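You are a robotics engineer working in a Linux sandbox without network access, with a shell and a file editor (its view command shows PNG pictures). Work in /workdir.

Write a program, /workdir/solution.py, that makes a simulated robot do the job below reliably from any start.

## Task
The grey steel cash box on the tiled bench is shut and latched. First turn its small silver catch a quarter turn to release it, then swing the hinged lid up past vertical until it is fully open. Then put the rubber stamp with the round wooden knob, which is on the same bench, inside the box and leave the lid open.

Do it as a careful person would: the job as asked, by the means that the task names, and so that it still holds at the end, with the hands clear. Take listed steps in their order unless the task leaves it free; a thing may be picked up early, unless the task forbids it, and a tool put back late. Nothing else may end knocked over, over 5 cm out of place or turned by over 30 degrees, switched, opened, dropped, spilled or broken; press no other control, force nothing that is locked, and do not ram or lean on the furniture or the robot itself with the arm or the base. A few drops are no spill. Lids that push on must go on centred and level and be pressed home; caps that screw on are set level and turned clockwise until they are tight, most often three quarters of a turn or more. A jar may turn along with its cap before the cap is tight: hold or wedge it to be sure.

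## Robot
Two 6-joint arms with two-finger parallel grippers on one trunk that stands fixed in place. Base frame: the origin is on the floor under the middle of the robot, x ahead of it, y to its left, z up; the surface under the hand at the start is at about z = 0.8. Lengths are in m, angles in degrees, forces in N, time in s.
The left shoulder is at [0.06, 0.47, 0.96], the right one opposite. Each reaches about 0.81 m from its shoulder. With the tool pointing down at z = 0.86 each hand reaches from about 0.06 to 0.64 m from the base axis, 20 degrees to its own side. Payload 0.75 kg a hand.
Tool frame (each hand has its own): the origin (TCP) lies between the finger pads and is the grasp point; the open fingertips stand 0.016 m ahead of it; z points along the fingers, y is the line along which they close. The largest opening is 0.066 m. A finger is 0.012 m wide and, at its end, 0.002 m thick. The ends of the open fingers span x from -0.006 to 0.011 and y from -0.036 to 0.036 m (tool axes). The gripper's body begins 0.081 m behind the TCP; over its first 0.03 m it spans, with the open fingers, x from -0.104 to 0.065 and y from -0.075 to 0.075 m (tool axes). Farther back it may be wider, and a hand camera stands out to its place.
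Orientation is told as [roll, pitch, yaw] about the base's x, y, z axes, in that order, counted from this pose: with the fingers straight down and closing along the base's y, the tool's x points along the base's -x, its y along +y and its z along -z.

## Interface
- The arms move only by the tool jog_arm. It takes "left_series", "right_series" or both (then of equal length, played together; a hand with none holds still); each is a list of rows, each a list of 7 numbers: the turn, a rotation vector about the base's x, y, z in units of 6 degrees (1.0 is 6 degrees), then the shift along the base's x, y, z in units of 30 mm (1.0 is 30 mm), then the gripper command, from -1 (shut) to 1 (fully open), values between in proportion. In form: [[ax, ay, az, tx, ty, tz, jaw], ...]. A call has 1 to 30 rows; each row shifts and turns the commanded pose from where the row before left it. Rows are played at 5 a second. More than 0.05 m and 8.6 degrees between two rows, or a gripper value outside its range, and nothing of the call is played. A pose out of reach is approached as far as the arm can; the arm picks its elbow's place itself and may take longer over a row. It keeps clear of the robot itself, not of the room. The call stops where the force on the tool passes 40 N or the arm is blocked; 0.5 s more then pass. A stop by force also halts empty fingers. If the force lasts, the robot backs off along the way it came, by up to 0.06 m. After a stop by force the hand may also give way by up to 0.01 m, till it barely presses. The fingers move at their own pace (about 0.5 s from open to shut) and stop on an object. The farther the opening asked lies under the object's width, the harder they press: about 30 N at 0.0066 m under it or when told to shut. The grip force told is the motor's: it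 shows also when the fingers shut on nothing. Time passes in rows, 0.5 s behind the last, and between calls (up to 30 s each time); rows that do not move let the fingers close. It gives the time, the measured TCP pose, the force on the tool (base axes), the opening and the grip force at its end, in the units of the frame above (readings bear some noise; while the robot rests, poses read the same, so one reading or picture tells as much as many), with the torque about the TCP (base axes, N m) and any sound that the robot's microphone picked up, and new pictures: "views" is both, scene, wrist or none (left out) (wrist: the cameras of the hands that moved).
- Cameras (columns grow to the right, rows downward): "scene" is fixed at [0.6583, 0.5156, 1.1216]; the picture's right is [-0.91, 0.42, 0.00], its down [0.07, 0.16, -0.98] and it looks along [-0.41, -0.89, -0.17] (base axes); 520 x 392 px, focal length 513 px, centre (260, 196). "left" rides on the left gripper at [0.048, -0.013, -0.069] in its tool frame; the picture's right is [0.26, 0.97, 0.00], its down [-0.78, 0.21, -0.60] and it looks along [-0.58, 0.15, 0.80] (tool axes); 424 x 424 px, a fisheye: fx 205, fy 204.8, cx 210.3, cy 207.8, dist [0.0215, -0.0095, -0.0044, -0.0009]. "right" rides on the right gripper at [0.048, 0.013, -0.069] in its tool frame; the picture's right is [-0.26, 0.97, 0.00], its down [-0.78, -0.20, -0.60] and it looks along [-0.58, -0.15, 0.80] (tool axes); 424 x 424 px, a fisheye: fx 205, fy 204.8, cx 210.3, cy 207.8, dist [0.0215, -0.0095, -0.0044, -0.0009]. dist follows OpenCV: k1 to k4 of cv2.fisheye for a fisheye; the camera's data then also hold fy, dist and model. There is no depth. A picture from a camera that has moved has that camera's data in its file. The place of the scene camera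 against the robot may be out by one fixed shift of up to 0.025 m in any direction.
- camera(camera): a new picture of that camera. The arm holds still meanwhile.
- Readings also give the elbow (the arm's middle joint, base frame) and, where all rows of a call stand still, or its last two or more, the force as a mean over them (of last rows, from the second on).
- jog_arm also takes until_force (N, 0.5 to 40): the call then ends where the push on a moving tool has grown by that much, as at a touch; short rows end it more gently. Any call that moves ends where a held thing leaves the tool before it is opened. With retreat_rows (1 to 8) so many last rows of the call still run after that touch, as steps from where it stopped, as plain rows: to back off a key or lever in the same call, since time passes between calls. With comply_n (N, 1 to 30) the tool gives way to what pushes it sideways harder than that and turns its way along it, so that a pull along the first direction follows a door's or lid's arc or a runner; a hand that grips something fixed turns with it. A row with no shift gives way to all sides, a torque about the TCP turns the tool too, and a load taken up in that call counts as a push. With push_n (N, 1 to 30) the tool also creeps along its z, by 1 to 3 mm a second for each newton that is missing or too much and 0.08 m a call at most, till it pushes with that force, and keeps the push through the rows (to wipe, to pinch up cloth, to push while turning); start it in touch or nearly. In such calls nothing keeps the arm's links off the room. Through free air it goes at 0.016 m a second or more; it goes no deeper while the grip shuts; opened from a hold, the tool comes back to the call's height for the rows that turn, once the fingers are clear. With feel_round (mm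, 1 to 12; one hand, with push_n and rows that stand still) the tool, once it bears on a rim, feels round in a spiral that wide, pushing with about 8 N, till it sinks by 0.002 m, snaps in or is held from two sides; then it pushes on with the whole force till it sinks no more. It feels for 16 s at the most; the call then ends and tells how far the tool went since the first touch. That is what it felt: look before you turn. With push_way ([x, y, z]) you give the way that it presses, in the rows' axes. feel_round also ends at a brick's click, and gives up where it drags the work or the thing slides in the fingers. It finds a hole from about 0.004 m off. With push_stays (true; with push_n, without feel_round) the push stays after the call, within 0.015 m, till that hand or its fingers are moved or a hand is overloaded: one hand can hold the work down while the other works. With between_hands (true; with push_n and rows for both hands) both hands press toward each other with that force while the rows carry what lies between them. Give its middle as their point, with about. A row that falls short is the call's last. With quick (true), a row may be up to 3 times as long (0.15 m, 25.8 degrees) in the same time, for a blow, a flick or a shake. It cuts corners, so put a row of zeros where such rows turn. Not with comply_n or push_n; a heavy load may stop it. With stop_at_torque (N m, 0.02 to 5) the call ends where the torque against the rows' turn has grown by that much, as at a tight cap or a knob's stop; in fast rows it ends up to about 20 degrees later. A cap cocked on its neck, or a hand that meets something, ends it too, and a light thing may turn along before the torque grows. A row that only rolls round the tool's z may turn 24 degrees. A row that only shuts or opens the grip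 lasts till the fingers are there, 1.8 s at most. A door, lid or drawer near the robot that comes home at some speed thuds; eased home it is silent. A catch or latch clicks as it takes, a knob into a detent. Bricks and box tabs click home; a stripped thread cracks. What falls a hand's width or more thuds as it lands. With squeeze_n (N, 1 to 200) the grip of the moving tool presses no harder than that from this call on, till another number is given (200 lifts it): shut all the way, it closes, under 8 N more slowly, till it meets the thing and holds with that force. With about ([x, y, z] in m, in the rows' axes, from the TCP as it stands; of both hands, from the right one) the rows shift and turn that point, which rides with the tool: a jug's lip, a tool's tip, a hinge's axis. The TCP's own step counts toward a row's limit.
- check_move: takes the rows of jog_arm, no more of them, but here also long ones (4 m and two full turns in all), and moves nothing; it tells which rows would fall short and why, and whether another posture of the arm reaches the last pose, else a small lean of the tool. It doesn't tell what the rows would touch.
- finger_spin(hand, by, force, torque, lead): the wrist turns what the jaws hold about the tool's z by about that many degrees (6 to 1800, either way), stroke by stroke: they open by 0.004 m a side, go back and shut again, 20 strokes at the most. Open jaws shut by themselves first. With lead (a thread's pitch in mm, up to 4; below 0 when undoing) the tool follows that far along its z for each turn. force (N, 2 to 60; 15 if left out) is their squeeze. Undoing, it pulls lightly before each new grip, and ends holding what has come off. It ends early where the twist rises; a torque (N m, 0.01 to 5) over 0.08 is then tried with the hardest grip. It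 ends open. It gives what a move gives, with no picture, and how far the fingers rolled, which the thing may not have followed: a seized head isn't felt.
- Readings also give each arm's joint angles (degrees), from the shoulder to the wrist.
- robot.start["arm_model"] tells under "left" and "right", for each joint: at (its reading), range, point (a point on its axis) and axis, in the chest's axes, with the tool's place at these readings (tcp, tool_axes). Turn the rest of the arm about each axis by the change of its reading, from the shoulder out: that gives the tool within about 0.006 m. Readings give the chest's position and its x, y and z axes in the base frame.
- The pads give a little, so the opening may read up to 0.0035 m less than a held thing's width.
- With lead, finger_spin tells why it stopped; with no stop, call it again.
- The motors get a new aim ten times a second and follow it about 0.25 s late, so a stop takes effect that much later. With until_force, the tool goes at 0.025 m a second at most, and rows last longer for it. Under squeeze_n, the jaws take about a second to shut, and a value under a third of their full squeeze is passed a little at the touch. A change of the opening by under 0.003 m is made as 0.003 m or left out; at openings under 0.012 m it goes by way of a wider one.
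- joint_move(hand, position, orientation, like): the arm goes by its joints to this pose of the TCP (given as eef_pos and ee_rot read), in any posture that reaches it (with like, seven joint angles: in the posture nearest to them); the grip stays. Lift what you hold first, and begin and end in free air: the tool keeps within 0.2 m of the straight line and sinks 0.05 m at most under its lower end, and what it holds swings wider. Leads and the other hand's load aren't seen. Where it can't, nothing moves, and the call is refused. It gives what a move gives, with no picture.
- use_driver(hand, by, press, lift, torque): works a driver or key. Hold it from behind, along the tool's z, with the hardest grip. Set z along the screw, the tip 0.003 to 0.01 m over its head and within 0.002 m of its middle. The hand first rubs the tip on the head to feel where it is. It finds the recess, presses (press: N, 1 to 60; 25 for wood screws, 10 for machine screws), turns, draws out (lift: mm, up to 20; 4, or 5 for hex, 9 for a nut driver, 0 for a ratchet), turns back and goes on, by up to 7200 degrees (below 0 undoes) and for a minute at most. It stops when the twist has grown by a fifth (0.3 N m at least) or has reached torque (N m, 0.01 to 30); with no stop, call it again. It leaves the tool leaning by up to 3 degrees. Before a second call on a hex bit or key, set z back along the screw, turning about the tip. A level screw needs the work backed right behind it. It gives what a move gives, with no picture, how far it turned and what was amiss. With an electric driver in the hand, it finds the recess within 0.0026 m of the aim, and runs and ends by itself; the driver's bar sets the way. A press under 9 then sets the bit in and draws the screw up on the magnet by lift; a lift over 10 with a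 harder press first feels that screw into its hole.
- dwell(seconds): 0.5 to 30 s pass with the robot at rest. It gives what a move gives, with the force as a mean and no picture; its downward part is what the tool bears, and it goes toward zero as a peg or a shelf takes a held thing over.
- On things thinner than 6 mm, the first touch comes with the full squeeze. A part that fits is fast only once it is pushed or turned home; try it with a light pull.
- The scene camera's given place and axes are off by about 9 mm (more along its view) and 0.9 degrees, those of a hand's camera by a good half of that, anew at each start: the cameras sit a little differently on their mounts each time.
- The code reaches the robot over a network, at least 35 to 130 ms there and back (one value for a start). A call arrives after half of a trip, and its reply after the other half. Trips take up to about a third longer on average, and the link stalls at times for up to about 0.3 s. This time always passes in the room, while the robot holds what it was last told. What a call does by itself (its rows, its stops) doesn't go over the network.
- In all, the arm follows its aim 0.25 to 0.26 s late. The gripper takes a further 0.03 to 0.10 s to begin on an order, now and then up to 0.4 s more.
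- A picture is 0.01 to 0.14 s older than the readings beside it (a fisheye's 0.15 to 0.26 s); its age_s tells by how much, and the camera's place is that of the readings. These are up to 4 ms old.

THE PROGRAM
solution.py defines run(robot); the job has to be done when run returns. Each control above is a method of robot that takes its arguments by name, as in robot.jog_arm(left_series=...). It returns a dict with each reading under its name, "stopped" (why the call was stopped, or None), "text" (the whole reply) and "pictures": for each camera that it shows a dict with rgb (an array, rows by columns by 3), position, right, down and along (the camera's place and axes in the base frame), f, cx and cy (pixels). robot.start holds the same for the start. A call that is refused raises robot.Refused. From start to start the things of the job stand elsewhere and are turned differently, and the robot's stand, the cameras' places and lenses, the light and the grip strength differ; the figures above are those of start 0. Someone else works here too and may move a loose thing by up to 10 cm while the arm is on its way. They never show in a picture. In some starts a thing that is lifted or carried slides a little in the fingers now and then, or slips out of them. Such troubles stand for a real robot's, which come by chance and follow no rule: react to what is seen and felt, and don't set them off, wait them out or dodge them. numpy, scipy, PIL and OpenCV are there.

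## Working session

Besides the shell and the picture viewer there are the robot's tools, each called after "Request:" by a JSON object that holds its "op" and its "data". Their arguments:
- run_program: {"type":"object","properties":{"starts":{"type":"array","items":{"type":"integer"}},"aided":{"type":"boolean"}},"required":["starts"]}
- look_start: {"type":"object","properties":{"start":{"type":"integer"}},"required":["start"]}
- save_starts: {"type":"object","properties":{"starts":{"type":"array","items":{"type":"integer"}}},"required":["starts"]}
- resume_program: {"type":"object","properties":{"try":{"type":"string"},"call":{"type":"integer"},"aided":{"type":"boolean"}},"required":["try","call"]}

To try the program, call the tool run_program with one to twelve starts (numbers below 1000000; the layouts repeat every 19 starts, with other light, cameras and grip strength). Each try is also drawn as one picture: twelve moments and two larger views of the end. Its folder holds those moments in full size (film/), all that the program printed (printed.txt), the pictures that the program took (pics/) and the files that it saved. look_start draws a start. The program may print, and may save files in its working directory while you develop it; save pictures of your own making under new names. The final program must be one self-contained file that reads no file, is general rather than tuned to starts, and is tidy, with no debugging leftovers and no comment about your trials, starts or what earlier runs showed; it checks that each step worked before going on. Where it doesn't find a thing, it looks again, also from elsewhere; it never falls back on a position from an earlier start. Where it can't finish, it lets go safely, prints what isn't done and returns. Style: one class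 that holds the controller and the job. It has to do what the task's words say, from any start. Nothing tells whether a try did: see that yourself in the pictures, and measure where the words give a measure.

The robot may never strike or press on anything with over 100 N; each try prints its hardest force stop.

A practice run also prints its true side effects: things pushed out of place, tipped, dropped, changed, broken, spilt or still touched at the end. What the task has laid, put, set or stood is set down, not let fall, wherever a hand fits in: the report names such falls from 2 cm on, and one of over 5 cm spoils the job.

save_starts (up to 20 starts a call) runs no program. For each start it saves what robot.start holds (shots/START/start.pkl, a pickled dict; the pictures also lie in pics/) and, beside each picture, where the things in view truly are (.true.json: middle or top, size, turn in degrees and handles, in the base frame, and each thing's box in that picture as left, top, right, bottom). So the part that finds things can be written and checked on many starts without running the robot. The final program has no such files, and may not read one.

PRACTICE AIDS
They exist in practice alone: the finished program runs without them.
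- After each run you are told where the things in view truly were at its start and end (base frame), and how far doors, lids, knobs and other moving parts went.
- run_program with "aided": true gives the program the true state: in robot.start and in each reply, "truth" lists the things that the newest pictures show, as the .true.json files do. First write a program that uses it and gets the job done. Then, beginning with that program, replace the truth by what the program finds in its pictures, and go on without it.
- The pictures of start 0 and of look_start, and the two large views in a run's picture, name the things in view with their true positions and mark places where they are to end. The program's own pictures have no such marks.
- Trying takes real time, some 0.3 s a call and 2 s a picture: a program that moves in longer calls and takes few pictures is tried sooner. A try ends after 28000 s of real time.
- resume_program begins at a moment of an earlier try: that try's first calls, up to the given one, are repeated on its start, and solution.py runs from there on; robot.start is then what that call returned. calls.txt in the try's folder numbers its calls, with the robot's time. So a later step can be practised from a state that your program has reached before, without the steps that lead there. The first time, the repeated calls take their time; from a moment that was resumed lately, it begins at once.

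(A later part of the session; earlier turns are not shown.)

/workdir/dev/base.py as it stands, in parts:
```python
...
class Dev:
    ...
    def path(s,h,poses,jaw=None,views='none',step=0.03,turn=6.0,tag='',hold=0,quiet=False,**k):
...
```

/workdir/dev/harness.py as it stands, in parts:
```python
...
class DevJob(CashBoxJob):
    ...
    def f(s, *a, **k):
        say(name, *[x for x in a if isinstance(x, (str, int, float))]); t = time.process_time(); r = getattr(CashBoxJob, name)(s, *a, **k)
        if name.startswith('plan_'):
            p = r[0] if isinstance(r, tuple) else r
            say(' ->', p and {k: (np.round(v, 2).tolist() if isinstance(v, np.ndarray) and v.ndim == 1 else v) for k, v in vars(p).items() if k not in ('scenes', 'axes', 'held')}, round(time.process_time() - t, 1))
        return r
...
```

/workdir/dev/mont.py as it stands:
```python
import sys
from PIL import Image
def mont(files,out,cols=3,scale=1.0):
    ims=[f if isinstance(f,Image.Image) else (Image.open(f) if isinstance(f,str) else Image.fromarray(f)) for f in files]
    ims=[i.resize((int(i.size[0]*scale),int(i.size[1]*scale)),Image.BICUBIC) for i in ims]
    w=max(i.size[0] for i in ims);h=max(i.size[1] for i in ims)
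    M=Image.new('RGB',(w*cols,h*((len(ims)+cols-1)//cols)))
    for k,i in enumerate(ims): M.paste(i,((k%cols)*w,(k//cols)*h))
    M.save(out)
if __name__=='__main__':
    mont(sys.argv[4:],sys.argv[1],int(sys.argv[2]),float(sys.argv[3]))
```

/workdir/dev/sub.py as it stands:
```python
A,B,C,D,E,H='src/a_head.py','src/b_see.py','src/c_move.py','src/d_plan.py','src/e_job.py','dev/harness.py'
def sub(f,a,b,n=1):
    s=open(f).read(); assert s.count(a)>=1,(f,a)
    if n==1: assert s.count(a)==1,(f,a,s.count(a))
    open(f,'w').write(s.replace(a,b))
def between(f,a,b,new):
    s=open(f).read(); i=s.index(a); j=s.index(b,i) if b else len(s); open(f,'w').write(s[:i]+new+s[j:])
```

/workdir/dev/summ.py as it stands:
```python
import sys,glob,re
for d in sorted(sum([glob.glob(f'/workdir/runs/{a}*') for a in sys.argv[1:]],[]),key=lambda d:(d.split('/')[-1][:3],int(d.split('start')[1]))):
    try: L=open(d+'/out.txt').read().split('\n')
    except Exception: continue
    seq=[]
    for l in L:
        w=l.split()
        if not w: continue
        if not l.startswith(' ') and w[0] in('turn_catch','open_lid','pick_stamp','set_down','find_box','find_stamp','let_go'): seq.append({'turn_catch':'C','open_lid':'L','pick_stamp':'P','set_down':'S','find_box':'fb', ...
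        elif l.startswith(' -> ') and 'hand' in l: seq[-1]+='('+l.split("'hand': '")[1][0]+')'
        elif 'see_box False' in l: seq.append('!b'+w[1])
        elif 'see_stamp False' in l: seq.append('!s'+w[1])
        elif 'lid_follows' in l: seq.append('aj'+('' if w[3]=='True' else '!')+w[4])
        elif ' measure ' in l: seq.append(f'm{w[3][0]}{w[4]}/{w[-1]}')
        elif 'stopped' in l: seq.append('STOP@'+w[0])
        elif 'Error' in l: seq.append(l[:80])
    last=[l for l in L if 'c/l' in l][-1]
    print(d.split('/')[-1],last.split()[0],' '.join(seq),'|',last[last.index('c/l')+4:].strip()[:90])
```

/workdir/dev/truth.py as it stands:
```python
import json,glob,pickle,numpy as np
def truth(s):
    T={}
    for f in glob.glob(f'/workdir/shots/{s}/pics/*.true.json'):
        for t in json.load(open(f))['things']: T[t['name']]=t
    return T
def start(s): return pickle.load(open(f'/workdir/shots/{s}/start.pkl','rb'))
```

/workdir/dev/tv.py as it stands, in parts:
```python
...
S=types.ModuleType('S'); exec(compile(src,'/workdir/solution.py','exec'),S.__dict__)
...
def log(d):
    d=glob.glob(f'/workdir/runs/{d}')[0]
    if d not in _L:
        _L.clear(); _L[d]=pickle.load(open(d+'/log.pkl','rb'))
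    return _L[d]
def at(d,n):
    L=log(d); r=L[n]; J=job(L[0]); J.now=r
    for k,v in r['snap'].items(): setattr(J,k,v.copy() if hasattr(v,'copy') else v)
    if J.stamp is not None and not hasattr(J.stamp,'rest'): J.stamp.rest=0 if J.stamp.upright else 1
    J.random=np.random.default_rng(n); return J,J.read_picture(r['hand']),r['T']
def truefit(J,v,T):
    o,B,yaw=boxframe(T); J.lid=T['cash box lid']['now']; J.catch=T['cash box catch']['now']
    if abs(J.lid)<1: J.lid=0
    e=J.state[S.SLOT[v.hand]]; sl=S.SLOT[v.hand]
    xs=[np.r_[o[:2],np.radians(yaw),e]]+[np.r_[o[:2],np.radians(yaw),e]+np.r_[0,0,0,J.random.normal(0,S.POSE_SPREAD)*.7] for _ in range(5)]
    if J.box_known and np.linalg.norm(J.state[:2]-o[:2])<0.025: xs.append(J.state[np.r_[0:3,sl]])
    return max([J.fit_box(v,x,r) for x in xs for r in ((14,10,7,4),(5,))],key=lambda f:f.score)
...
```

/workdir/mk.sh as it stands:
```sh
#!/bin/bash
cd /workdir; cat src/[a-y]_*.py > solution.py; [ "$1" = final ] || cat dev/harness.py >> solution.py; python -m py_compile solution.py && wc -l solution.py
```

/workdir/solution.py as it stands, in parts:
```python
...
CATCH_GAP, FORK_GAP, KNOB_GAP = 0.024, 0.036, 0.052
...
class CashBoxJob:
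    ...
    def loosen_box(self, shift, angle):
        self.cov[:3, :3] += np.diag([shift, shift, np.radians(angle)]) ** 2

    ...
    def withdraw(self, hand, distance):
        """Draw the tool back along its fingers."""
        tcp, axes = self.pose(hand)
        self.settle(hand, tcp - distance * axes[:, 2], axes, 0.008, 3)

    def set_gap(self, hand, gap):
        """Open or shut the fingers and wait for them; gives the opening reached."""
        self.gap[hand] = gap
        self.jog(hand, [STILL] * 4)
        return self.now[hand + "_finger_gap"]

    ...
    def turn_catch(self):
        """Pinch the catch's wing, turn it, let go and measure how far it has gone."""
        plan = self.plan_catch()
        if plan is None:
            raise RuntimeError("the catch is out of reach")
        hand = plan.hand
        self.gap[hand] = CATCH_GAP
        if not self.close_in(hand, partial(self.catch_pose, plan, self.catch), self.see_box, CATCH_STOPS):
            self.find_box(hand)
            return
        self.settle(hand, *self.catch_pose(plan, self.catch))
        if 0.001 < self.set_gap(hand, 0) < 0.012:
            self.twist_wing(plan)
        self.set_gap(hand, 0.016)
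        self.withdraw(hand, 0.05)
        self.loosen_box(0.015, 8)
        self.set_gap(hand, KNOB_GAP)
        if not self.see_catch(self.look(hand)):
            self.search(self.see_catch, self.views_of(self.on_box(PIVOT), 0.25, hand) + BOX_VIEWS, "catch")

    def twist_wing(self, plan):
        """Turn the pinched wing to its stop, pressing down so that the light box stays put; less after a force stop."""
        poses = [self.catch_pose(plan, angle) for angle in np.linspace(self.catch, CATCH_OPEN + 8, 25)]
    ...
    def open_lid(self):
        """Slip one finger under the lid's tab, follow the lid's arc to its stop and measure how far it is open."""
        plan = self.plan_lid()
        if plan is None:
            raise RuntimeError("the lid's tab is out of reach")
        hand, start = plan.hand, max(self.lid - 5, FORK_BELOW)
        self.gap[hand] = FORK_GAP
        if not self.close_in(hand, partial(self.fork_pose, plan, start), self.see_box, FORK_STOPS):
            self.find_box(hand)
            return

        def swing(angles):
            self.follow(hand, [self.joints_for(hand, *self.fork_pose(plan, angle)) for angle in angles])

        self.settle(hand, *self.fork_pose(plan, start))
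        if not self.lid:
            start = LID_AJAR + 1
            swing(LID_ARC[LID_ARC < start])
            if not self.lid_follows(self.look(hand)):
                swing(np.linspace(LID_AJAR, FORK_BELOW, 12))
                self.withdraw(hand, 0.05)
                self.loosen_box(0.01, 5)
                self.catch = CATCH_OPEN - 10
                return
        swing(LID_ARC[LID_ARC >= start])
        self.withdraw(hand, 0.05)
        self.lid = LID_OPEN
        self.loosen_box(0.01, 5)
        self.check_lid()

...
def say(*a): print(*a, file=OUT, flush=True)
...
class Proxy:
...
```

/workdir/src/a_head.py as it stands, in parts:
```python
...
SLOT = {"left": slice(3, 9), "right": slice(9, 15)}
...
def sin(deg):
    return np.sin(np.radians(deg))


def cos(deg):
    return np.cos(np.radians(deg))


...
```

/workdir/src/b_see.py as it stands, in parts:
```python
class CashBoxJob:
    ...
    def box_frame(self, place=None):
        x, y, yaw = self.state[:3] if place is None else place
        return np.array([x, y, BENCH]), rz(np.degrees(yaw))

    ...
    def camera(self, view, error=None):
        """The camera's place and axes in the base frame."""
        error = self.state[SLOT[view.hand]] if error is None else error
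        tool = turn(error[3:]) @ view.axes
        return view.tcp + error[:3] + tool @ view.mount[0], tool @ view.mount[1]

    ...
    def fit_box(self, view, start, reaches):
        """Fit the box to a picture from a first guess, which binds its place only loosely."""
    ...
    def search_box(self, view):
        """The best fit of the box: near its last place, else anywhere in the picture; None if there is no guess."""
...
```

```bash
cd /workdir && sed -n '/^DROP/,$p' runs/022_start27/out.txt | sed -E 's/c\/l.* st /st /' | cut -c1-170 | sed -n '/ 185.8 /,$p' | head -42; cat runs/022_start27/printed.txt
```

```text
    185.8 r 5  [353.9, 21.4, 859.4] F [2.6, 3.9, 5.9] 0.01 gap 0.0517 0.1 st [0.353, 0.019, 0.841] 0  
    186.8 r 2  [355.5, 20.5, 859.3] F [-13.7, -22.4, -1.4] 0.06 gap 0.0517 0.1 st [0.353, 0.019, 0.841] 0  
    187.8 r 2  [357.6, 23.5, 861.1] F [-3.8, -5.8, -4.6] -0.02 gap 0.0517 0.0 st [0.353, 0.019, 0.841] 0  
    188.8 r 2  [355.3, 21.9, 861.3] F [6.9, 12.2, -4.3] 0.05 gap 0.0517 0.0 st [0.353, 0.019, 0.841] 0  
   settle [-0.4, -0.1, 0.7] [-0.4, -0.1, -0.1]
    190.4 r 4  [354.8, 21.7, 861.3] F [13.7, 24.4, -1.5] 0.01 gap 0.0279 29.8 st [0.352, 0.018, 0.841] 0  
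    192.0 r 5  [355.2, 24.4, 907.2] F [-0.9, -1.8, -9.4] 0.03 gap 0.0279 30.3 st [0.353, 0.021, 0.887] 1  
    192.8 r 1  [355.3, 24.6, 907.7] F [-1.3, -1.8, -8.4] -0.05 gap 0.0279 30.3 st [0.353, 0.021, 0.888] 1  
  # 28 held 0.96 [1.3, -0.4, 0.6] tilt 1.4
carry_stamp right
    194.9 r 7  [338.2, 7.2, 956.6] F [13.9, 25.6, 3.7] -0.03 gap 0.0279 29.9 st [0.337, 0.003, 0.937] 1  
    195.8 r 2  [341.6, 6.8, 957.0] F [4.6, 6.5, -2.7] 0.02 gap 0.0279 29.9 st [0.34, 0.003, 0.937] 1  
   settle [2.4, -0.3, 1.3] [-0.0, -0.3, 0.0]
    196.6 r 1  [341.6, 7.0, 957.3] F [4.6, 7.1, -1.5] 0.03 gap 0.0279 30.1 st [0.34, 0.003, 0.937] 1  
  # 29 held 0.95 [1.4, -0.1, 0.6] tilt 0.9
  # 29 see_box True lid 100 [0.89, 0.9, 110] [343.4, 25.3] -105 err [1.8, 0.9] -1.7 arm [1.4, -0.8, 5.1] [-0.9, 0.7, 1.0] 0.0
    197.8 r 2  [336.3, 5.1, 953.7] F [12.8, 22.3, 2.7] -0.04 gap 0.0279 30.2 st [0.336, 0.002, 0.933] 3  
   settle [0.1, 1.0, -0.1] [-0.0, -0.1, -0.1]
    198.6 r 1  [336.4, 5.3, 953.9] F [10.8, 17.5, 0.3] 0.02 gap 0.0279 29.9 st [0.336, 0.002, 0.933] 3  
  # 30 held 0.95 [1.5, -0.0, 0.6] tilt 1.1
  # 30 see_box True lid 100 [0.89, 0.9, 109] [343.2, 25.2] -105 err [1.6, 0.8] -1.6 arm [1.5, -0.7, 5.1] [-1.0, 0.7, 0.9] 0.0
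set_down right
    200.7 r 7  [333.8, 1.4, 882.5] F [1.0, 4.7, 5.9] 0.06 gap 0.0278 29.8 st [0.333, -0.002, 0.862] 3  
   settle [-1.6, -2.5, -1.7] [-0.1, 0.2, -0.2]
    201.9 r 3  [336.5, 3.8, 861.4] F [5.7, 8.4, 11.4] -0.07 gap 0.0278 29.8 st [0.335, 0.0, 0.841] 0  
    202.9 r 2  [336.9, 4.2, 861.3] F [-9.3, -16.1, 5.9] -0.02 gap 0.0278 30.1 st [0.335, 0.0, 0.841] 0  
    203.8 r 2  [336.8, 4.2, 861.2] F [-0.2, -3.2, 12.0] 0.12 gap 0.0278 30.0 st [0.335, 0.0, 0.841] 0  
   settle [1.4, 0.3, 4.0] [0.3, -0.4, 0.2]
    205.4 r 4  [333.4, 1.2, 848.2] F [2.0, 1.0, 4.3] 0.0 gap 0.0517 0.0 st [0.335, 0.0, 0.841] 0  
    207.4 r 7  [327.9, -4.2, 909.2] F [-1.3, -0.6, -8.2] -0.03 gap 0.0517 0.1 st [0.335, 0.0, 0.841] 0  
   settle [0.9, 2.2, 1.8] [0.3, 0.3, 0.5]
check_lid
    210.6 r 13  [311.9, -56.2, 1143.2] F [0.3, 0.8, -8.6] -0.09 gap 0.0517 0.0 st [0.335, 0.0, 0.841] 0  
    212.0 r 4  [308.8, -65.0, 1137.5] F [11.9, 18.7, 11.3] 0.07 gap 0.0517 0.0 st [0.335, 0.0, 0.841] 0  
    212.8 r 1  [308.8, -65.1, 1137.5] F [10.8, 17.7, 11.0] 0.05 gap 0.0517 0.0 st [0.335, 0.0, 0.841] 0  
  # 31 measure lid 100 0.89 true 100.0
  # 31 see_box True lid 100 [0.79, 0.8, 188] [343.3, 25.3] -105 err [1.7, 0.9] -1.8 arm [1.5, -0.8, 5.1] [-0.4, 0.0, 1.3] 0.0
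  # 31 see_stamp True [338.2, 3.2, 839.7] 0 0.96 err [3.2, 3.2, -1.3]
let_go
    220.6 r 25  [302.7, -381.4, 1068.2] F [9.4, 5.6, 7.4] -0.04 gap 0.0517 0.1 st [0.335, 0.0, 0.841] 0  
```

```bash
cd /workdir && python - <<'EOF'
import sys; sys.path.insert(0,'dev')
from sub import *
sub(E,'''        self.set_gap(hand, 0.016)
        self.withdraw(hand, 0.05)
        self.loosen_box(0.015, 8)
        self.set_gap(hand, KNOB_GAP)
        if not''','''        self.set_gap(hand, 0.016)
        self.withdraw(hand, 0.05)
        self.check_catch(hand)

    def check_catch(self, hand):
        """Measure how far the catch is turned, after a touch that may have shifted the box."""
        self.loosen_box(0.015, 8)
        self.set_gap(hand, KNOB_GAP)
        if not''')
sub(E,'''                self.loosen_box(0.01, 5)
                self.catch = CATCH_OPEN - 10
''','''                self.check_catch(hand)
                self.catch = min(self.catch, CATCH_OPEN - 10)
''')
EOF
cat > dev/half.py <<'EOF'


# ---- dev only: leave the catch half turned once, and leave the lid half way once
class HalfJob(DevJob):
    n_catch = n_lid = 0
    def twist_wing(s, plan):
        global CATCH_OPEN
        s.n_catch += 1
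        if s.n_catch > 1 or not HALF_CATCH: return super().twist_wing(plan)
        CATCH_OPEN = HALF_CATCH
        try: super().twist_wing(plan)
        finally: CATCH_OPEN = 90
    def turn_catch(s):
        before = s.n_catch; super().turn_catch()
        if before == 0 and s.n_catch == 1 and HALF_CATCH: s.catch = 90; say('LIE')
    def lid_follows(s, view):
        global LID_ARC
        ok = super().lid_follows(view)
        if ok:
            s.n_lid += 1
            LID_ARC = FULL[FULL < HALF_LID] if s.n_lid == 1 else FULL
        return ok
    def check_lid(s):
        global LID_ARC
        LID_ARC = FULL
        return super().check_lid()
FULL = LID_ARC.copy()
def run(robot):
    try: HalfJob(Proxy(robot)).run()
    except Exception as e: say(traceback.format_exc()); print('EXC', repr(e))
    finally: pickle.dump(LOG, open('log.pkl', 'wb'))
EOF
cat > mkhalf.sh <<'EOF'
#!/bin/bash
cd /workdir; ./mk.sh; cat dev/half.py >> solution.py; echo "HALF_CATCH, HALF_LID = $1, $2" >> solution.py
EOF
chmod +x mkhalf.sh; ./mkhalf.sh 50 62
```

```text
1444 solution.py
```

Request:
{"op": "run_program", "data": {"starts": [20,31,33], "aided": true}}

```text
start 20: the program ran to its end; ended at 325 s after 172 calls; force stops 0; side effects: none; picture: runs/023_start20/film.png
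truly, at the start (base frame, m): cash box catch middle [0.311, 0.018, 0.873], turned to -0.0 degrees (shut 0.0, open 90.0); cash box lid middle [0.374, -0.056, 0.865], turned to -0.0 degrees (shut 0.0, open 100.0); rubber stamp middle [0.298, -0.258, 0.839], turned 90.0 degrees; cash box middle [0.374, -0.053, 0.834], turned 90.0 degrees; ink pad middle [0.41, 0.3, 0.808], turned -90.0 degrees
truly, at the end (base frame, m): cash box catch middle [0.321, 0.017, 0.873], turned to 90.0 degrees (shut 0.0, open 90.0); cash box lid middle [0.381, -0.157, 0.94], turned to 100.0 degrees (shut 0.0, open 100.0); rubber stamp middle [0.377, -0.062, 0.841], turned -61.0 degrees; cash box middle [0.379, -0.059, 0.834], turned 91.0 degrees; ink pad middle [0.41, 0.3, 0.808], turned -90.0 degrees
truly, parts that move: cash box catch turns from 0 (shut) to 90 (open) degrees: -0 at the start, -0 to 90 on the way, 90 at the end; cash box lid turns from 0 (shut) to 100 (open) degrees: -0 at the start, -0 to 100 on the way, 100 at the end; scale needle turns from -60 (shut) to 410 (open) degrees: -0 at the start, -0 to -0 on the way, -0 at the end

start 31: the program ran to its end; ended at 360 s after 185 calls; force stops 0; side effects: none; picture: runs/023_start31/film.png
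truly, at the start (base frame, m): cash box catch middle [0.317, -0.08, 0.873], turned to -0.0 degrees (shut 0.0, open 90.0); cash box lid middle [0.397, -0.025, 0.865], turned to -0.0 degrees (shut 0.0, open 100.0); rubber stamp middle [0.408, -0.318, 0.839], turned 140.0 degrees; cash box middle [0.394, -0.024, 0.834], turned 173.0 degrees; ink pad middle [0.46, 0.3, 0.808], turned -90.0 degrees
truly, at the end (base frame, m): cash box catch middle [0.289, -0.124, 0.873], turned to 90.0 degrees (shut 0.0, open 90.0); cash box lid middle [0.471, -0.101, 0.94], turned to 100.0 degrees (shut 0.0, open 100.0); rubber stamp middle [0.378, -0.082, 0.841], turned -56.0 degrees; cash box middle [0.375, -0.083, 0.834], turned 169.0 degrees; ink pad middle [0.46, 0.3, 0.808], turned -90.0 degrees
truly, parts that move: cash box catch turns from 0 (shut) to 90 (open) degrees: -0 at the start, -0 to 90 on the way, 90 at the end; cash box lid turns from 0 (shut) to 100 (open) degrees: -0 at the start, -0 to 100 on the way, 100 at the end

start 33: the program ran to its end; ended at 298 s after 165 calls; force stops 0; side effects: none; picture: runs/023_start33/film.png
truly, at the start (base frame, m): cash box catch middle [0.387, 0.138, 0.873], turned to -0.0 degrees (shut 0.0, open 90.0); cash box lid middle [0.456, 0.069, 0.865], turned to -0.0 degrees (shut 0.0, open 100.0); rubber stamp middle [0.364, -0.126, 0.839], turned 25.0 degrees; cash box middle [0.456, 0.072, 0.834], turned 94.0 degrees; ink pad middle [0.41, 0.3, 0.808], turned -90.0 degrees
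truly, at the end (base frame, m): cash box catch middle [0.395, 0.14, 0.873], turned to 90.0 degrees (shut 0.0, open 90.0); cash box lid middle [0.466, -0.03, 0.94], turned to 100.0 degrees (shut 0.0, open 100.0); rubber stamp middle [0.412, 0.077, 0.841], turned 26.0 degrees; cash box middle [0.458, 0.067, 0.834], turned 95.0 degrees; ink pad middle [0.41, 0.3, 0.808], turned -90.0 degrees
truly, parts that move: cash box catch turns from 0 (shut) to 90 (open) degrees: -0 at the start, -0 to 90 on the way, 90 at the end; cash box lid turns from 0 (shut) to 100 (open) degrees: -0 at the start, -0 to 100 on the way, 100 at the end; scale needle turns from -60 (shut) to 410 (open) degrees: -0 at the start, -0 to -0 on the way, -0 at the end
```

```bash
cd /workdir && python dev/summ.py 023
```

```text
023_start20 325.0 fs fb C(l) mc60/57.9 L(l) aj!0.4 mc57/57.9 C(l) !b18 fb C(l) !b21 fb C(l) mc90/90.0 L(l) aj0.63 mlNone/-0.0 L(l) aj0.66 ml100/100.0(r) P S ml100/100.0 LETGO | [90.0, 100.0] [0.379, -0.059, 0.834] 91.0 0 st [0.377, -0.062, 0.841] 0
023_start31 359.7 fs fb C(r) fb C(r) mc57/57.8 L(r) aj!0.47 mc57/57.8 C(r) !b20 fb C(r) mc90/90.0 L(r) aj0.53 mlNone/-0.0 L(r) aj0.82 ml100/100.0(r) P S ml100/100.0 LETGO | [90.0, 100.0] [0.375, -0.083, 0.834] 169.0 0 st [0.378, -0.082, 0.841] 0
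023_start33 297.9 fs fb C(l) mc60/57.5 L(l) aj!0.45 mc57/57.5 C(l) mc90/90.0 L(l) aj0.8 mlNone/-0.0 L(l) aj0.78 ml100/100.0(r) P S ml102/100.0 LETGO | [90.0, 100.0] [0.458, 0.067, 0.834] 95.0 0 st [0.412, 0.077, 0.841] 0
```

```bash
cd /workdir && grep -hE "see_box|lid_follows|measure|^turn_catch|^open_lid|->" runs/023_start20/out.txt | cut -c1-170 | sed -n '8,40p'; echo; grep -hE "see_box|lid_follows|measure|^turn_catch|^open_lid|->" runs/023_start31/out.txt | cut -c1-170 | sed -n '18,48p'; cat dev/v.py; sed -n 1,60p dev/tv.py
```

```text
  # 8 measure catch 60 0.73 true 57.9
open_lid
 -> {'hand': 'left', 'flip': -1, 'first': [35, 10], 'last': [35, -20], 'slide': 0} 0.7
  # 9 see_box True lid 0 [0.95, 0.96, 129] [375.9, -61.9] 89 err [0.4, -0.5] -0.6 arm [2.4, 0.6, 4.5] [-0.5, 0.0, 0.5] 0.0
  # 10 see_box True lid 0 [0.96, 0.96, 128] [375.7, -61.9] 89 err [0.2, -0.5] -0.6 arm [2.5, 0.6, 4.8] [-0.5, 0.0, 0.5] 0.0
  # 11 see_box True lid 0 [0.93, 0.93, 126] [375.8, -61.9] 89 err [0.3, -0.5] -0.6 arm [2.5, 0.6, 4.8] [-0.5, 0.1, 0.5] 0.0
  # 12 see_box True lid 0 [0.97, 0.97, 124] [375.6, -61.9] 89 err [0.1, -0.5] -0.6 arm [2.5, 0.5, 4.8] [-0.5, 0.2, 0.4] 0.0
  # 13 see_box True lid 0 [0.92, 0.92, 125] [375.8, -61.9] 89 err [0.3, -0.4] -0.6 arm [2.4, 0.5, 4.7] [-0.5, 0.1, 0.6] 0.0
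  # 14 see_box True lid 0 [0.88, 0.88, 119] [375.8, -61.7] 89 err [0.4, -0.3] -0.6 arm [2.4, 0.4, 4.5] [-0.4, -0.0, 0.6] 0.0
  # 15 lid_follows False 0.4 10 true 0.2
  # 16 see_box True lid 0 [0.93, 0.93, 131] [375.6, -63.7] 89 err [0.1, -1.2] -0.4 arm [2.3, 0.4, 4.5] [-0.5, 0.2, 0.6] 0.0
  # 16 measure catch 57 0.75 true 57.9
turn_catch
 -> {'hand': 'left', 'aim': [0.0, 0.0, -1.0], 'flip': 1} 0.1
  # 17 see_box True lid 0 [0.74, 0.74, 84] [376.3, -63.6] 89 err [0.9, -1.2] -0.2 arm [0.7, 0.2, 4.0] [-1.5, 0.7, -0.2] 0.0
  # 18 see_box False lid 0 [0.69, 0.7, 84] [376.3, -63.6] 89 arm [0.7, 0.2, 4.0] [-1.5, 0.7, -0.2] 0.0
  # 19 see_box True lid 0 [0.84, 0.84, 152] [376.3, -64.0] 89 err [0.8, -1.5] -0.4 arm [0.2, 0.7, 4.3] [-1.1, 0.3, -0.2] 0.0
turn_catch
 -> {'hand': 'left', 'aim': [0.0, 0.0, -1.0], 'flip': 1} 0.1
  # 20 see_box True lid 0 [0.71, 0.71, 83] [376.1, -63.7] 89 err [0.6, -1.2] -0.4 arm [0.4, 0.1, 4.5] [-1.3, 0.8, -0.4] 0.0
  # 21 see_box False lid 0 [0.69, 0.69, 85] [376.1, -63.7] 89 arm [0.4, 0.1, 4.5] [-1.3, 0.8, -0.4] 0.0
  # 22 see_box True lid 0 [0.82, 0.82, 152] [376.1, -64.0] 89 err [0.6, -1.6] -0.5 arm [0.0, 0.7, 4.3] [-1.0, 0.2, -0.2] 0.0
turn_catch
 -> {'hand': 'left', 'aim': [0.0, 0.0, -1.0], 'flip': 1} 0.1
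  # 23 see_box True lid 0 [0.74, 0.74, 82] [377.0, -63.2] 89 err [1.6, -0.8] -0.5 arm [-1.7, -0.9, 4.1] [-1.0, 0.2, 0.2] 0.0
  # 24 see_box True lid 0 [0.7, 0.7, 86] [377.1, -63.3] 89 err [1.6, -0.9] -0.5 arm [-1.8, -0.7, 4.7] [-0.9, 0.3, 0.2] 0.0
  # 25 see_box True lid 0 [0.72, 0.72, 81] [376.6, -63.4] 89 err [1.1, -1.0] -0.5 arm [-0.7, -0.4, 4.5] [-1.0, 0.4, -0.1] 0.0
  # 26 see_box True lid 0 [0.72, 0.72, 83] [376.6, -63.0] 89 err [1.2, -0.5] -0.4 arm [-0.4, -1.4, 5.4] [-0.7, 0.6, 0.2] 0.0
  # 27 see_box True lid 0 [0.88, 0.88, 84] [379.2, -63.9] 91 err [0.2, 0.1] -0.1 arm [-0.4, -1.4, 4.8] [-0.4, 0.8, 0.2] 0.0
  # 27 measure catch 90 0.66 true 90.0
open_lid
 -> {'hand': 'left', 'flip': -1, 'first': [35, 10], 'last': [35, -10], 'slide': 0} 0.8
  # 28 see_box True lid 0 [0.95, 0.95, 128] [378.2, -64.7] 91 err [-0.9, -0.7] -0.2 arm [1.3, 0.7, 4.4] [-0.5, 0.2, 0.8] 0.0

  # 14 see_box True lid 0 [0.94, 0.94, 120] [371.2, -87.4] 171 err [7.7, -4.0] -0.3 arm [-0.2, -1.8, -5.9] [-0.3, 5.2, 2.6] 0.0
  # 15 see_box True lid 0 [0.91, 0.92, 119] [371.4, -86.8] 171 err [7.9, -3.4] -0.0 arm [-0.4, -2.0, -6.2] [-0.4, 5.2, 2.8] 0.0
  # 16 see_box True lid 0 [0.95, 0.95, 120] [371.6, -86.0] 172 err [8.1, -2.7] 0.3 arm [-0.7, -2.4, -6.4] [-0.4, 5.2, 3.0] 0.0
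  # 17 see_box True lid 0 [0.94, 0.95, 117] [371.8, -85.3] 172 err [8.2, -2.0] 0.7 arm [-0.9, -2.6, -6.6] [-0.4, 5.1, 3.3] 0.0
  # 18 lid_follows False 0.47 4 true 0.2
  # 19 see_box True lid 0 [0.93, 0.93, 129] [376.2, -84.1] 170 err [8.5, -2.4] 0.4 arm [-0.9, -2.5, -6.7] [-0.4, 5.2, 3.1] 0.0
  # 19 measure catch 57 0.7 true 57.8
turn_catch
 -> {'hand': 'right', 'aim': [0.0, 0.0, -1.0], 'flip': 1} 0.1
  # 20 see_box False lid 0 [0.6, 0.61, 85] [376.2, -84.1] 170 arm [-0.7, -1.9, -5.0] [-0.3, 3.9, 2.3] 0.0
  # 21 see_box True lid 0 [0.73, 0.79, 137] [376.1, -82.8] 170 err [8.4, -1.2] 0.5 arm [-0.3, -3.2, -0.4] [3.9, -1.0, 4.2] 0.0
turn_catch
 -> {'hand': 'right', 'aim': [0.0, 0.0, -1.0], 'flip': 1} 0.1
  # 22 see_box True lid 0 [0.82, 0.82, 73] [375.9, -85.1] 170 err [8.3, -3.4] 0.9 arm [-0.0, 0.8, -0.6] [3.9, 0.1, 4.4] 0.0
  # 23 see_box True lid 0 [0.84, 0.84, 69] [375.8, -85.4] 170 err [8.1, -3.7] 0.8 arm [0.1, 0.9, -0.2] [3.8, 0.3, 4.2] 0.0
  # 24 see_box True lid 0 [0.85, 0.85, 64] [375.6, -85.5] 170 err [7.9, -3.9] 0.6 arm [0.3, 0.8, 0.2] [3.7, 0.4, 4.0] 0.0
  # 25 see_box True lid 0 [0.89, 0.89, 61] [375.6, -85.6] 170 err [7.9, -3.9] 0.6 arm [0.3, 0.8, 0.3] [3.6, 0.5, 3.9] 0.0
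  # 26 see_box True lid 0 [0.84, 0.84, 131] [377.6, -85.5] 171 err [7.1, -4.4] 1.0 arm [0.4, 0.7, 0.7] [3.6, 0.7, 3.7] 0.0
  # 26 measure catch 90 0.7 true 90.0
open_lid
 -> {'hand': 'right', 'flip': -1, 'first': [50, 20], 'last': [55, -10], 'slide': 0} 0.8
  # 27 see_box True lid 0 [0.91, 0.95, 123] [377.8, -84.4] 170 err [7.3, -3.3] 0.6 arm [-0.0, -2.0, -5.3] [0.1, 5.3, 3.7] 0.0
  # 28 see_box True lid 0 [0.95, 0.95, 123] [377.9, -84.4] 170 err [7.4, -3.3] 0.6 arm [-0.1, -2.1, -5.6] [-0.3, 5.3, 3.6] 0.0
  # 29 see_box True lid 0 [0.93, 0.93, 120] [378.0, -84.1] 170 err [7.5, -3.0] 0.7 arm [-0.3, -2.3, -5.9] [-0.3, 5.2, 3.6] 0.0
  # 30 see_box True lid 0 [0.92, 0.92, 120] [378.2, -83.6] 171 err [7.7, -2.5] 1.0 arm [-0.6, -2.5, -6.2] [-0.3, 5.2, 3.7] 0.0
  # 31 see_box True lid 0 [0.94, 0.94, 121] [378.3, -83.1] 171 err [7.8, -2.0] 1.2 arm [-0.9, -2.7, -6.4] [-0.3, 5.2, 3.8] 0.0
  # 32 see_box True lid 0 [0.95, 0.95, 118] [378.4, -82.5] 171 err [7.9, -1.4] 1.5 arm [-1.1, -2.9, -6.6] [-0.3, 5.2, 3.9] 0.0
  # 33 lid_follows True 0.53 6 true 5.7
  # 34 measure lid None 0.18 true -0.0
  # 34 see_box True lid 0 [0.83, 0.83, 160] [378.8, -80.2] 168 err [0.3, 3.9] -1.3 arm [-0.0, -0.3, 1.7] [-0.9, -3.4, 0.6] 0.0
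open_lid
from tv import *
ims=[]; sc=float(sys.argv[1])
for a in sys.argv[2:]:
    d,n=a.split(':'); J,v,T=at(d,int(n)); f=truefit(J,v,T); print(a,round(f.share,2),f.count,(f.x[3:6]*1000).round(1),np.degrees(f.x[6:]).round(1),(J.mount[v.hand][0][:3]*1000).round(1),np.degrees(J.mount[v.hand][0][3:]).round(1)); ims.append(show(J,v,f.x,['body','tab']+['lid']*bool(J.lid),scale=sc,crop=min(520,int(424*sc))))
mont(ims,'/workdir/pics/a.png',3,1)
import sys,glob,pickle,time,types; sys.path.insert(0,'/workdir/dev')
import numpy as np, cv2
from mont import mont
from base import boxframe,things
from truth import truth,start
src=''.join(open(f).read() for f in sorted(glob.glob('/workdir/src/[a-y]_*.py')))
S=types.ModuleType('S'); exec(compile(src,'/workdir/solution.py','exec'),S.__dict__)
def job(r): return S.CashBoxJob(types.SimpleNamespace(start=r))
def overlay(J,v,scale=1.5,box=True,rgb=None):
    im=cv2.resize((np.clip(v.colour*200,0,255)).astype(np.uint8),None,fx=scale,fy=scale,interpolation=cv2.INTER_CUBIC)
    def pts(uv,c):
        for u in (uv+.5)*scale-.5: cv2.circle(im,tuple(np.round(u*16).astype(int).clip(-1e5,1e5).astype(int).tolist()),12,c,-1,cv2.LINE_AA,4)
    if box and J.box_known:
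        x=J.state[np.r_[0:3,S.SLOT[v.hand]]]; parts=S.box_blocks(J.lid,J.catch)
        pts(S.project(v.lens,J.box_edges(v,x,parts,[n for n in parts if n!='bracket'])(x)[0]),(255,0,0))
    if J.stamp is not None:
        for hl in S.STAMP_HULLS: cv2.polylines(im,[cv2.convexHull(((J.pixels_of(v,J.stamp.origin+hl@J.stamp.axes.T)+.5)*scale).astype(np.int32))],True,(0,0,255),1)
    m=cv2.resize(v.hidden_from_box.astype(np.uint8),im.shape[1::-1],interpolation=cv2.INTER_NEAREST); cv2.drawContours(im,cv2.findContours(m,cv2.RETR_LIST,cv2.CHAIN_APPROX_NONE)[0],-1,(0,255,0),1)
    return im
_L={}
def log(d):
    d=glob.glob(f'/workdir/runs/{d}')[0]
    if d not in _L:
        _L.clear(); _L[d]=pickle.load(open(d+'/log.pkl','rb'))
    return _L[d]
def at(d,n):
    L=log(d); r=L[n]; J=job(L[0]); J.now=r
    for k,v in r['snap'].items(): setattr(J,k,v.copy() if hasattr(v,'copy') else v)
    if J.stamp is not None and not hasattr(J.stamp,'rest'): J.stamp.rest=0 if J.stamp.upright else 1
    J.random=np.random.default_rng(n); return J,J.read_picture(r['hand']),r['T']
def truefit(J,v,T):
    o,B,yaw=boxframe(T); J.lid=T['cash box lid']['now']; J.catch=T['cash box catch']['now']
    if abs(J.lid)<1: J.lid=0
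    e=J.state[S.SLOT[v.hand]]; sl=S.SLOT[v.hand]
    xs=[np.r_[o[:2],np.radians(yaw),e]]+[np.r_[o[:2],np.radians(yaw),e]+np.r_[0,0,0,J.random.normal(0,S.POSE_SPREAD)*.7] for _ in range(5)]
    if J.box_known and np.linalg.norm(J.state[:2]-o[:2])<0.025: xs.append(J.state[np.r_[0:3,sl]])
    return max([J.fit_box(v,x,r) for x in xs for r in ((14,10,7,4),(5,))],key=lambda f:f.score)
def show(J,v,x,names=None,scale=2.0,crop=None,plain=False):
    im=cv2.resize((np.clip(v.colour*200,0,255)).astype(np.uint8),None,fx=scale,fy=scale,interpolation=cv2.INTER_CUBIC)
    parts=S.box_blocks(J.lid,J.catch); names=names or [n for n in parts if n!='bracket']
    P,D=J.box_edges(v,x,parts,names)(x); uv=S.project(v.lens,P); m=S.match_edges(v,v.hidden_from_box,P,D,3); hit=m.weight*np.exp(-(m.miss/1.5)**4)
    if not plain:
        for u,h,sn in zip((uv+.5)*scale-.5,hit,m.seen): cv2.circle(im,tuple(np.round(u*16).clip(-1e5,1e5).astype(int).tolist()),14,(0,0,255) if not sn else (0,255,0) if h>.5 else (255,0,0),-1,cv2.LINE_AA,4)
    if crop:
        c=((np.median(uv,0)+.5)*scale).astype(int); im=cv2.getRectSubPix(im,(crop,crop),tuple(map(float,c)))
    return im
```

```bash
cd /workdir && python dev/v.py 1.25 023_start20:18 023_start20:21 023_start31:20 023_start31:33 023_start31:18 023_start20:15
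```

```text
023_start20:18 0.7 85 [0.8 0.2 4.3] [-1.4  0.8 -0.2] [ 3.7 -0.6  0.4] [-0.3  0.1 -0.1]
023_start20:21 0.7 84 [0.5 0.1 4.9] [-1.2  0.9 -0.4] [ 3.7 -0.6  0.4] [-0.3  0.1 -0.1]
023_start31:20 0.81 88 [-0.8 -1.8 -0.6] [ 3.  -0.1  2.6] [ 0.5 -0.5  1.5] [-0.2  0.2 -0.2]
023_start31:33 0.82 107 [-1.2 -2.8 -6.2] [-0.2  4.7  3.9] [ 0.5 -0.5  1.5] [-0.2  0.2 -0.2]
023_start31:18 0.47 105 [-0.9 -2.5 -6.8] [-0.5  5.3  3.2] [ 0.5 -0.5  1.5] [-0.2  0.2 -0.2]
023_start20:15 0.45 95 [2.4 0.3 4.2] [0.  0.  0.5] [ 3.7 -0.6  0.4] [-0.3  0.1 -0.1]
```

View /workdir/pics/a.png

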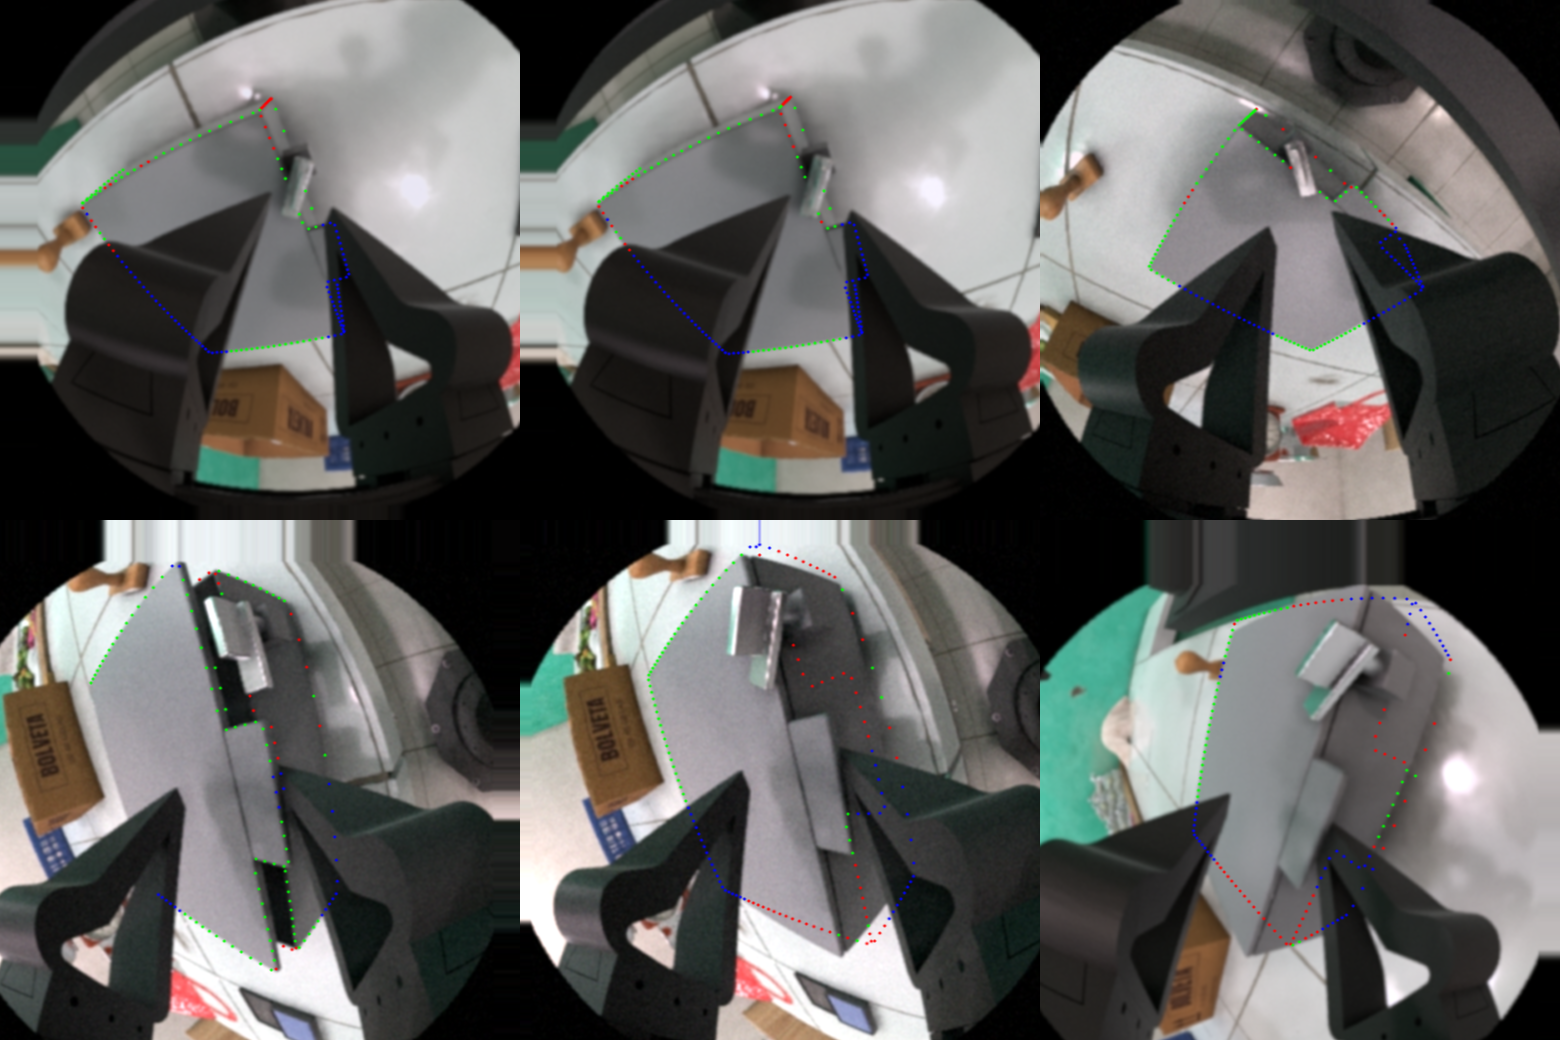

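```bash
cd /workdir && cat dev/t13.py; echo ------; cat dev/t8.py; ls runs | wc -l; du -sh runs
```

```text
from tv import *
ims=[]
for d in sorted(sum([glob.glob(f'/workdir/runs/{a}*') for a in sys.argv[1:]],[])):
    d=d.split('/')[-1]; L=log(d); prev=None
    for n,r in enumerate(L):
        if 'snap' not in r: continue
        first=not r.get('asked') and n>3 and r['snap']['lid']==0 and L[n-1].get('asked')
        if not first: continue
        J,v,T=at(d,n); x=J.state[np.r_[0:3,S.SLOT[v.hand]]]; out=[]
        for lid in (0,5,7,9,11,13):
            J.lid=lid; f=J.fit_box(v,x,(6,4)); out.append((round(f.share,2),round(J.support(v,f.x,['body'])[0],2),f))
        b=max(range(1,6),key=lambda i:out[i][0]); J.lid=(0,5,7,9,11,13)[b]
        print(d,n,'true',T['cash box lid']['now'],'tilt',T['cash box']['tilt'],J.lid,[(float(o[0]),float(o[1])) for o in out])
        ims.append(show(J,v,out[b][2].x,scale=0.9))
mont(ims[:12],'/workdir/pics/a.png',4,1)
------
from tv import *
import multiprocessing as mp
def one(d):
    d=d.split('/')[-1]; out=[]
    for n,r in enumerate(log(d)):
        if 'snap' not in r or 'cash box lid' not in r['T']: continue
        if not any(a[0]=='box' for a in r.get('asked',[])): continue
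        J,v,T=at(d,n); o,B,yaw=boxframe(T); dist=np.linalg.norm(J.camera(v)[0]-o-[0,0,.06]); lid=T['cash box lid']['now']; catch=T['cash box catch']['now']
        if J.box_known and np.linalg.norm(J.state[:2]-o[:2])>.13: J.box_known=False; J.cov[:3]=0; J.cov[:,:3]=0; J.cov[:3,:3]=np.eye(3)
        modes=[J.box_known]+[False]*bool(J.box_known and dist>.3 and lid<1)
        for known in modes:
            if not known and J.box_known: J,v,T=at(d,n); J.box_known=False; J.state[:]=0; J.cov=job(log(d)[0]).cov
            J.lid=100 if lid>50 else 0; J.catch=J.catch if known else 90*(catch>45); J.last_evidence=None; t=time.time(); ok=J.see_box(v); t=time.time()-t; f=J.last_fit; e=np.linalg.norm(J.state[:2]-o[:2])*1000; ey=S.wrap(np.degrees(J.state[2])-yaw)
            m=None; ms=0
            if ok and known and dist<.3 and lid<1: m=J.measure(v,f.x,'catch',range(-9,103,3)); ms=J.last_shares.max(); m=None if m is None else m-catch
            ml=None
            if ok and known and dist>.27: ml=J.measure(v,f.x,'lid',range(70,110,2)); ms=J.last_shares.max()
            out.append(dict(d=d,n=n,known=known,lid=lid,catch=catch,dist=dist,ok=ok,score=f.score if f else 0,count=f.count if f else 0,e=e,ey=ey,m=m,ms=ms,ml=ml,ev=J.last_evidence,t=t))
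    return out
if __name__=='__main__':
    ds=sorted(sum([glob.glob(f'/workdir/runs/{a}*') for a in sys.argv[1:]],[]))
    R=sum(mp.Pool(2).map(one,ds,1),[]); pickle.dump(R,open('/tmp/t8.pkl','wb'))
    for name,sel in (('fresh',lambda r:not r['known']),('closed',lambda r:r['known'] and r['lid']<50),('open',lambda r:r['lid']>50)):
        A=[r for r in R if sel(r)]; G=[r for r in A if r['ok']]
        print(name,len(A),'ok',len(G),'score',np.percentile([r['score'] for r in G],[0,5,50]).round(2),'t',np.round(np.percentile([r['t'] for r in A],[50,100]),1))
        print('  fail',[(r['d'],r['n'],round(float(r['score']),2),int(r['count']),r['ev'] and np.round(r['ev'],2).tolist()) for r in A if not r['ok']])
        print('  bad',[(r['d'],r['n'],round(float(r['score']),2),round(r['e']),round(r['ey'])) for r in G if r['e']>30 or abs(r['ey'])>7])
    for c in (0,90):
        A=[r for r in R if r['ok'] and r['known'] and r['dist']<.3 and r['lid']<1 and abs(r['catch']-c)<10]
        from collections import Counter
        print('catch',c,sorted(Counter([999 if r['m'] is None else round(r['m']) for r in A]).items()),np.percentile([r['ms'] for r in A],[0,10,50]).round(2))
    for c in (0,100):
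        A=[r for r in R if r['ok'] and r['known'] and r['dist']>.3 and abs(r['lid']-c)<10]
        print('lid',c,Counter([r['ml'] for r in A]),np.percentile([r['ms'] for r in A],[0,10,50,100]).round(2))
66
1.5G	runs
```

```bash
cd /workdir && cat > dev/t14.py <<'EOF'
from tv import *
import multiprocessing as mp
def one(d):
    d=d.split('/')[-1]; L=log(d); res=[]
    for n,r in enumerate(L):
        if 'snap' not in r or not any(a[0]=='ajar' for a in r.get('asked',[])): continue
        J,v,T=at(d,n); x=J.state[np.r_[0:3,S.SLOT[v.hand]]]; out=[]
        for reaches in ((6,4),(12,8,5)):
            sh=[]
            for lid in range(3,18):
                J.lid=lid; f=J.fit_box(v,x,reaches); sh.append(f.share)
            out.append((round(float(max(sh)),2),3+int(np.argmax(sh))))
        res.append((d,n,T['cash box lid']['now'],T['cash box']['tilt'],out))
    return res
if __name__=='__main__':
    ds=sorted(sum([glob.glob(f'/workdir/runs/{a}*') for a in sys.argv[1:]],[]))
    for r in sorted(sum(mp.Pool(2).map(one,ds,1),[]),key=lambda r:r[2]): print(*r)
EOF
python dev/t14.py 019 020 021 022 023; python dev/t8.py 019 020 021 022 023
```

```text
023_start20 15 0.2 10 [(0.4, 10), (0.35, 9)]
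023_start31 18 0.2 4 [(0.47, 4), (0.54, 4)]
023_start33 16 0.2 10 [(0.45, 10), (0.51, 10)]
023_start31 33 5.7 0 [(0.53, 6), (0.82, 6)]
023_start31 41 8.3 0 [(0.82, 8), (0.82, 8)]
020_start21 16 10.3 0 [(0.79, 10), (0.79, 10)]
021_start21 16 10.5 0 [(0.79, 11), (0.79, 10)]
020_start24 16 11.0 0 [(0.86, 11), (0.86, 11)]
022_start30 16 11.7 0 [(0.75, 12), (0.76, 12)]
022_start26 23 12.3 0 [(0.69, 12), (0.75, 12)]
019_start16 16 12.4 0 [(0.85, 12), (0.85, 12)]
019_start18 16 12.4 0 [(0.7, 13), (0.7, 13)]
019_start9 20 12.5 0 [(0.89, 13), (0.88, 13)]
023_start20 42 12.8 0 [(0.66, 13), (0.67, 13)]
019_start10 16 13.0 0 [(0.75, 13), (0.75, 13)]
020_start22 16 13.0 0 [(0.76, 13), (0.75, 13)]
023_start33 29 13.0 0 [(0.8, 13), (0.81, 13)]
019_start13 20 13.1 0 [(0.79, 13), (0.78, 13)]
023_start33 37 13.1 0 [(0.78, 13), (0.77, 13)]
021_start22 17 13.2 0 [(0.73, 13), (0.73, 13)]
019_start17 16 13.3 0 [(0.73, 13), (0.72, 13)]
023_start20 34 13.3 0 [(0.63, 13), (0.65, 13)]
020_start23 16 13.4 0 [(0.7, 13), (0.7, 13)]
020_start32 16 13.7 0 [(0.85, 14), (0.85, 14)]
022_start27 15 13.7 0 [(0.87, 14), (0.87, 14)]
021_start32 16 14.0 0 [(0.83, 14), (0.83, 14)]
022_start29 16 14.0 0 [(0.79, 14), (0.79, 14)]
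021_start25 18 14.1 0 [(0.71, 14), (0.71, 14)]
020_start13 16 14.6 0 [(0.73, 14), (0.78, 15)]
fresh 35 ok 35 score [0.76 0.8  0.87] t [1.  1.1]
  fail []
  bad [('023_start31', 21, 0.76, 39, -4)]
closed 336 ok 333 score [0.71 0.79 0.9 ] t [0.1 0.9]
  fail [('023_start20', 18, 0.69, 84, None), ('023_start20', 21, 0.7, 83, None), ('023_start20', 24, 0.7, 82, None)]
  bad []
open 74 ok 74 score [0.7  0.74 0.84] t [0.9 1.1]
  fail []
  bad []
catch 0 [(-3, 4), (0, 93), (999, 1)] [0.32 0.68 0.75]
catch 90 [(-12, 1), (-9, 3), (-6, 6), (-5, 4), (-3, 44), (-2, 3), (0, 103), (1, 7), (3, 4), (12, 1), (999, 9)] [0.17 0.61 0.7 ]
lid 0 Counter({None: 12}) [0.1  0.12 0.2  0.3 ]
lid 100 Counter({100: 34, 102: 8, 98: 1}) [0.72 0.76 0.85 0.91]
```

```bash
cd /workdir && cat > dev/t15.py <<'EOF'
from tv import *
import multiprocessing as mp
def one(d):
    d=d.split('/')[-1]; out=[]
    for n,r in enumerate(log(d)):
        if 'snap' not in r or 'cash box lid' not in r['T'] or not r['snap']['box_known'] or n%2: continue
        if not any(a[0]=='box' for a in r.get('asked',[])): continue
        J,v,T=at(d,n); g=np.random.default_rng(n+len(d)*7+int(d.split('start')[1])); J.lid=100*(T['cash box lid']['now']>50)
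        f0=truefit(J,v,T); J.lid=100*(T['cash box lid']['now']>50)
        a=g.uniform(0,6.3); J.state[:3]+=np.r_[g.uniform(.02,.1)*np.array([np.cos(a),np.sin(a)]),g.normal(0,.12)]
        f=J.search_box(v)
        def rel(f):
            o,B=J.box_frame(f.x[:3]); e,c=J.camera(v,f.x[3:]); return (o+B@S.PIVOT+[0,0,.07]-e)@c
        out.append((d,n,J.lid,round(float(f.score),2),round(float(f0.score),2),round(np.linalg.norm(rel(f)-rel(f0))*1000)))
    return out
if __name__=='__main__':
    ds=sorted(sum([glob.glob(f'/workdir/runs/{a}*') for a in sys.argv[1:]],[]))
    R=sum(mp.Pool(2).map(one,ds,1),[])
    print(len(R)); print('wrong',[r for r in R if r[5]>6]); print('low right',sorted([r[3] for r in R if r[5]<=6])[:12])
EOF
time python dev/t15.py 019 020 021 022 023
```

```text
185
wrong [('019_start16', 14, 0, 0.42, 0.94, 49), ('019_start18', 8, 0, 0.48, 0.8, 34), ('019_start18', 14, 0, 0.32, 0.9, 57), ('019_start9', 14, 0, 0.69, 0.93, 40), ('020_start21', 12, 0, 0.43, 0.92, 44), ('020_start21', 14, 0, 0.44, 0.87, 149), ('020_start22', 6, 0, 0.78, 0.85, 149), ('020_start22', 10, 0, 0.91, 0.53, 25), ('021_start21', 10, 0, 0.61, 0.9, 20), ('021_start21', 12, 0, 0.43, 0.93, 51), ('021_start21', 14, 0, 0.45, 0.9, 162), ('021_start22', 8, 0, 0.47, 0.87, 49), ('021_start22', 16, 0, 0.38, 0.87, 58), ('022_start26', 12, 0, 0.41, 0.72, 22), ('022_start26', 16, 0, 0.49, 0.81, 49), ('022_start26', 22, 0, 0.34, 0.87, 80), ('023_start31', 10, 0, 0.4, 0.87, 117), ('023_start31', 20, 0, 0.52, 0.76, 15), ('023_start33', 8, 0, 0.31, 0.85, 128), ('023_start33', 44, 100, 0.79, 0.77, 8)]
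low right [0.69, 0.7, 0.7, 0.72, 0.72, 0.72, 0.74, 0.76, 0.77, 0.77, 0.78, 0.78]
real	1m31.587s
user	2m47.667s
sys	0m0.782s
```

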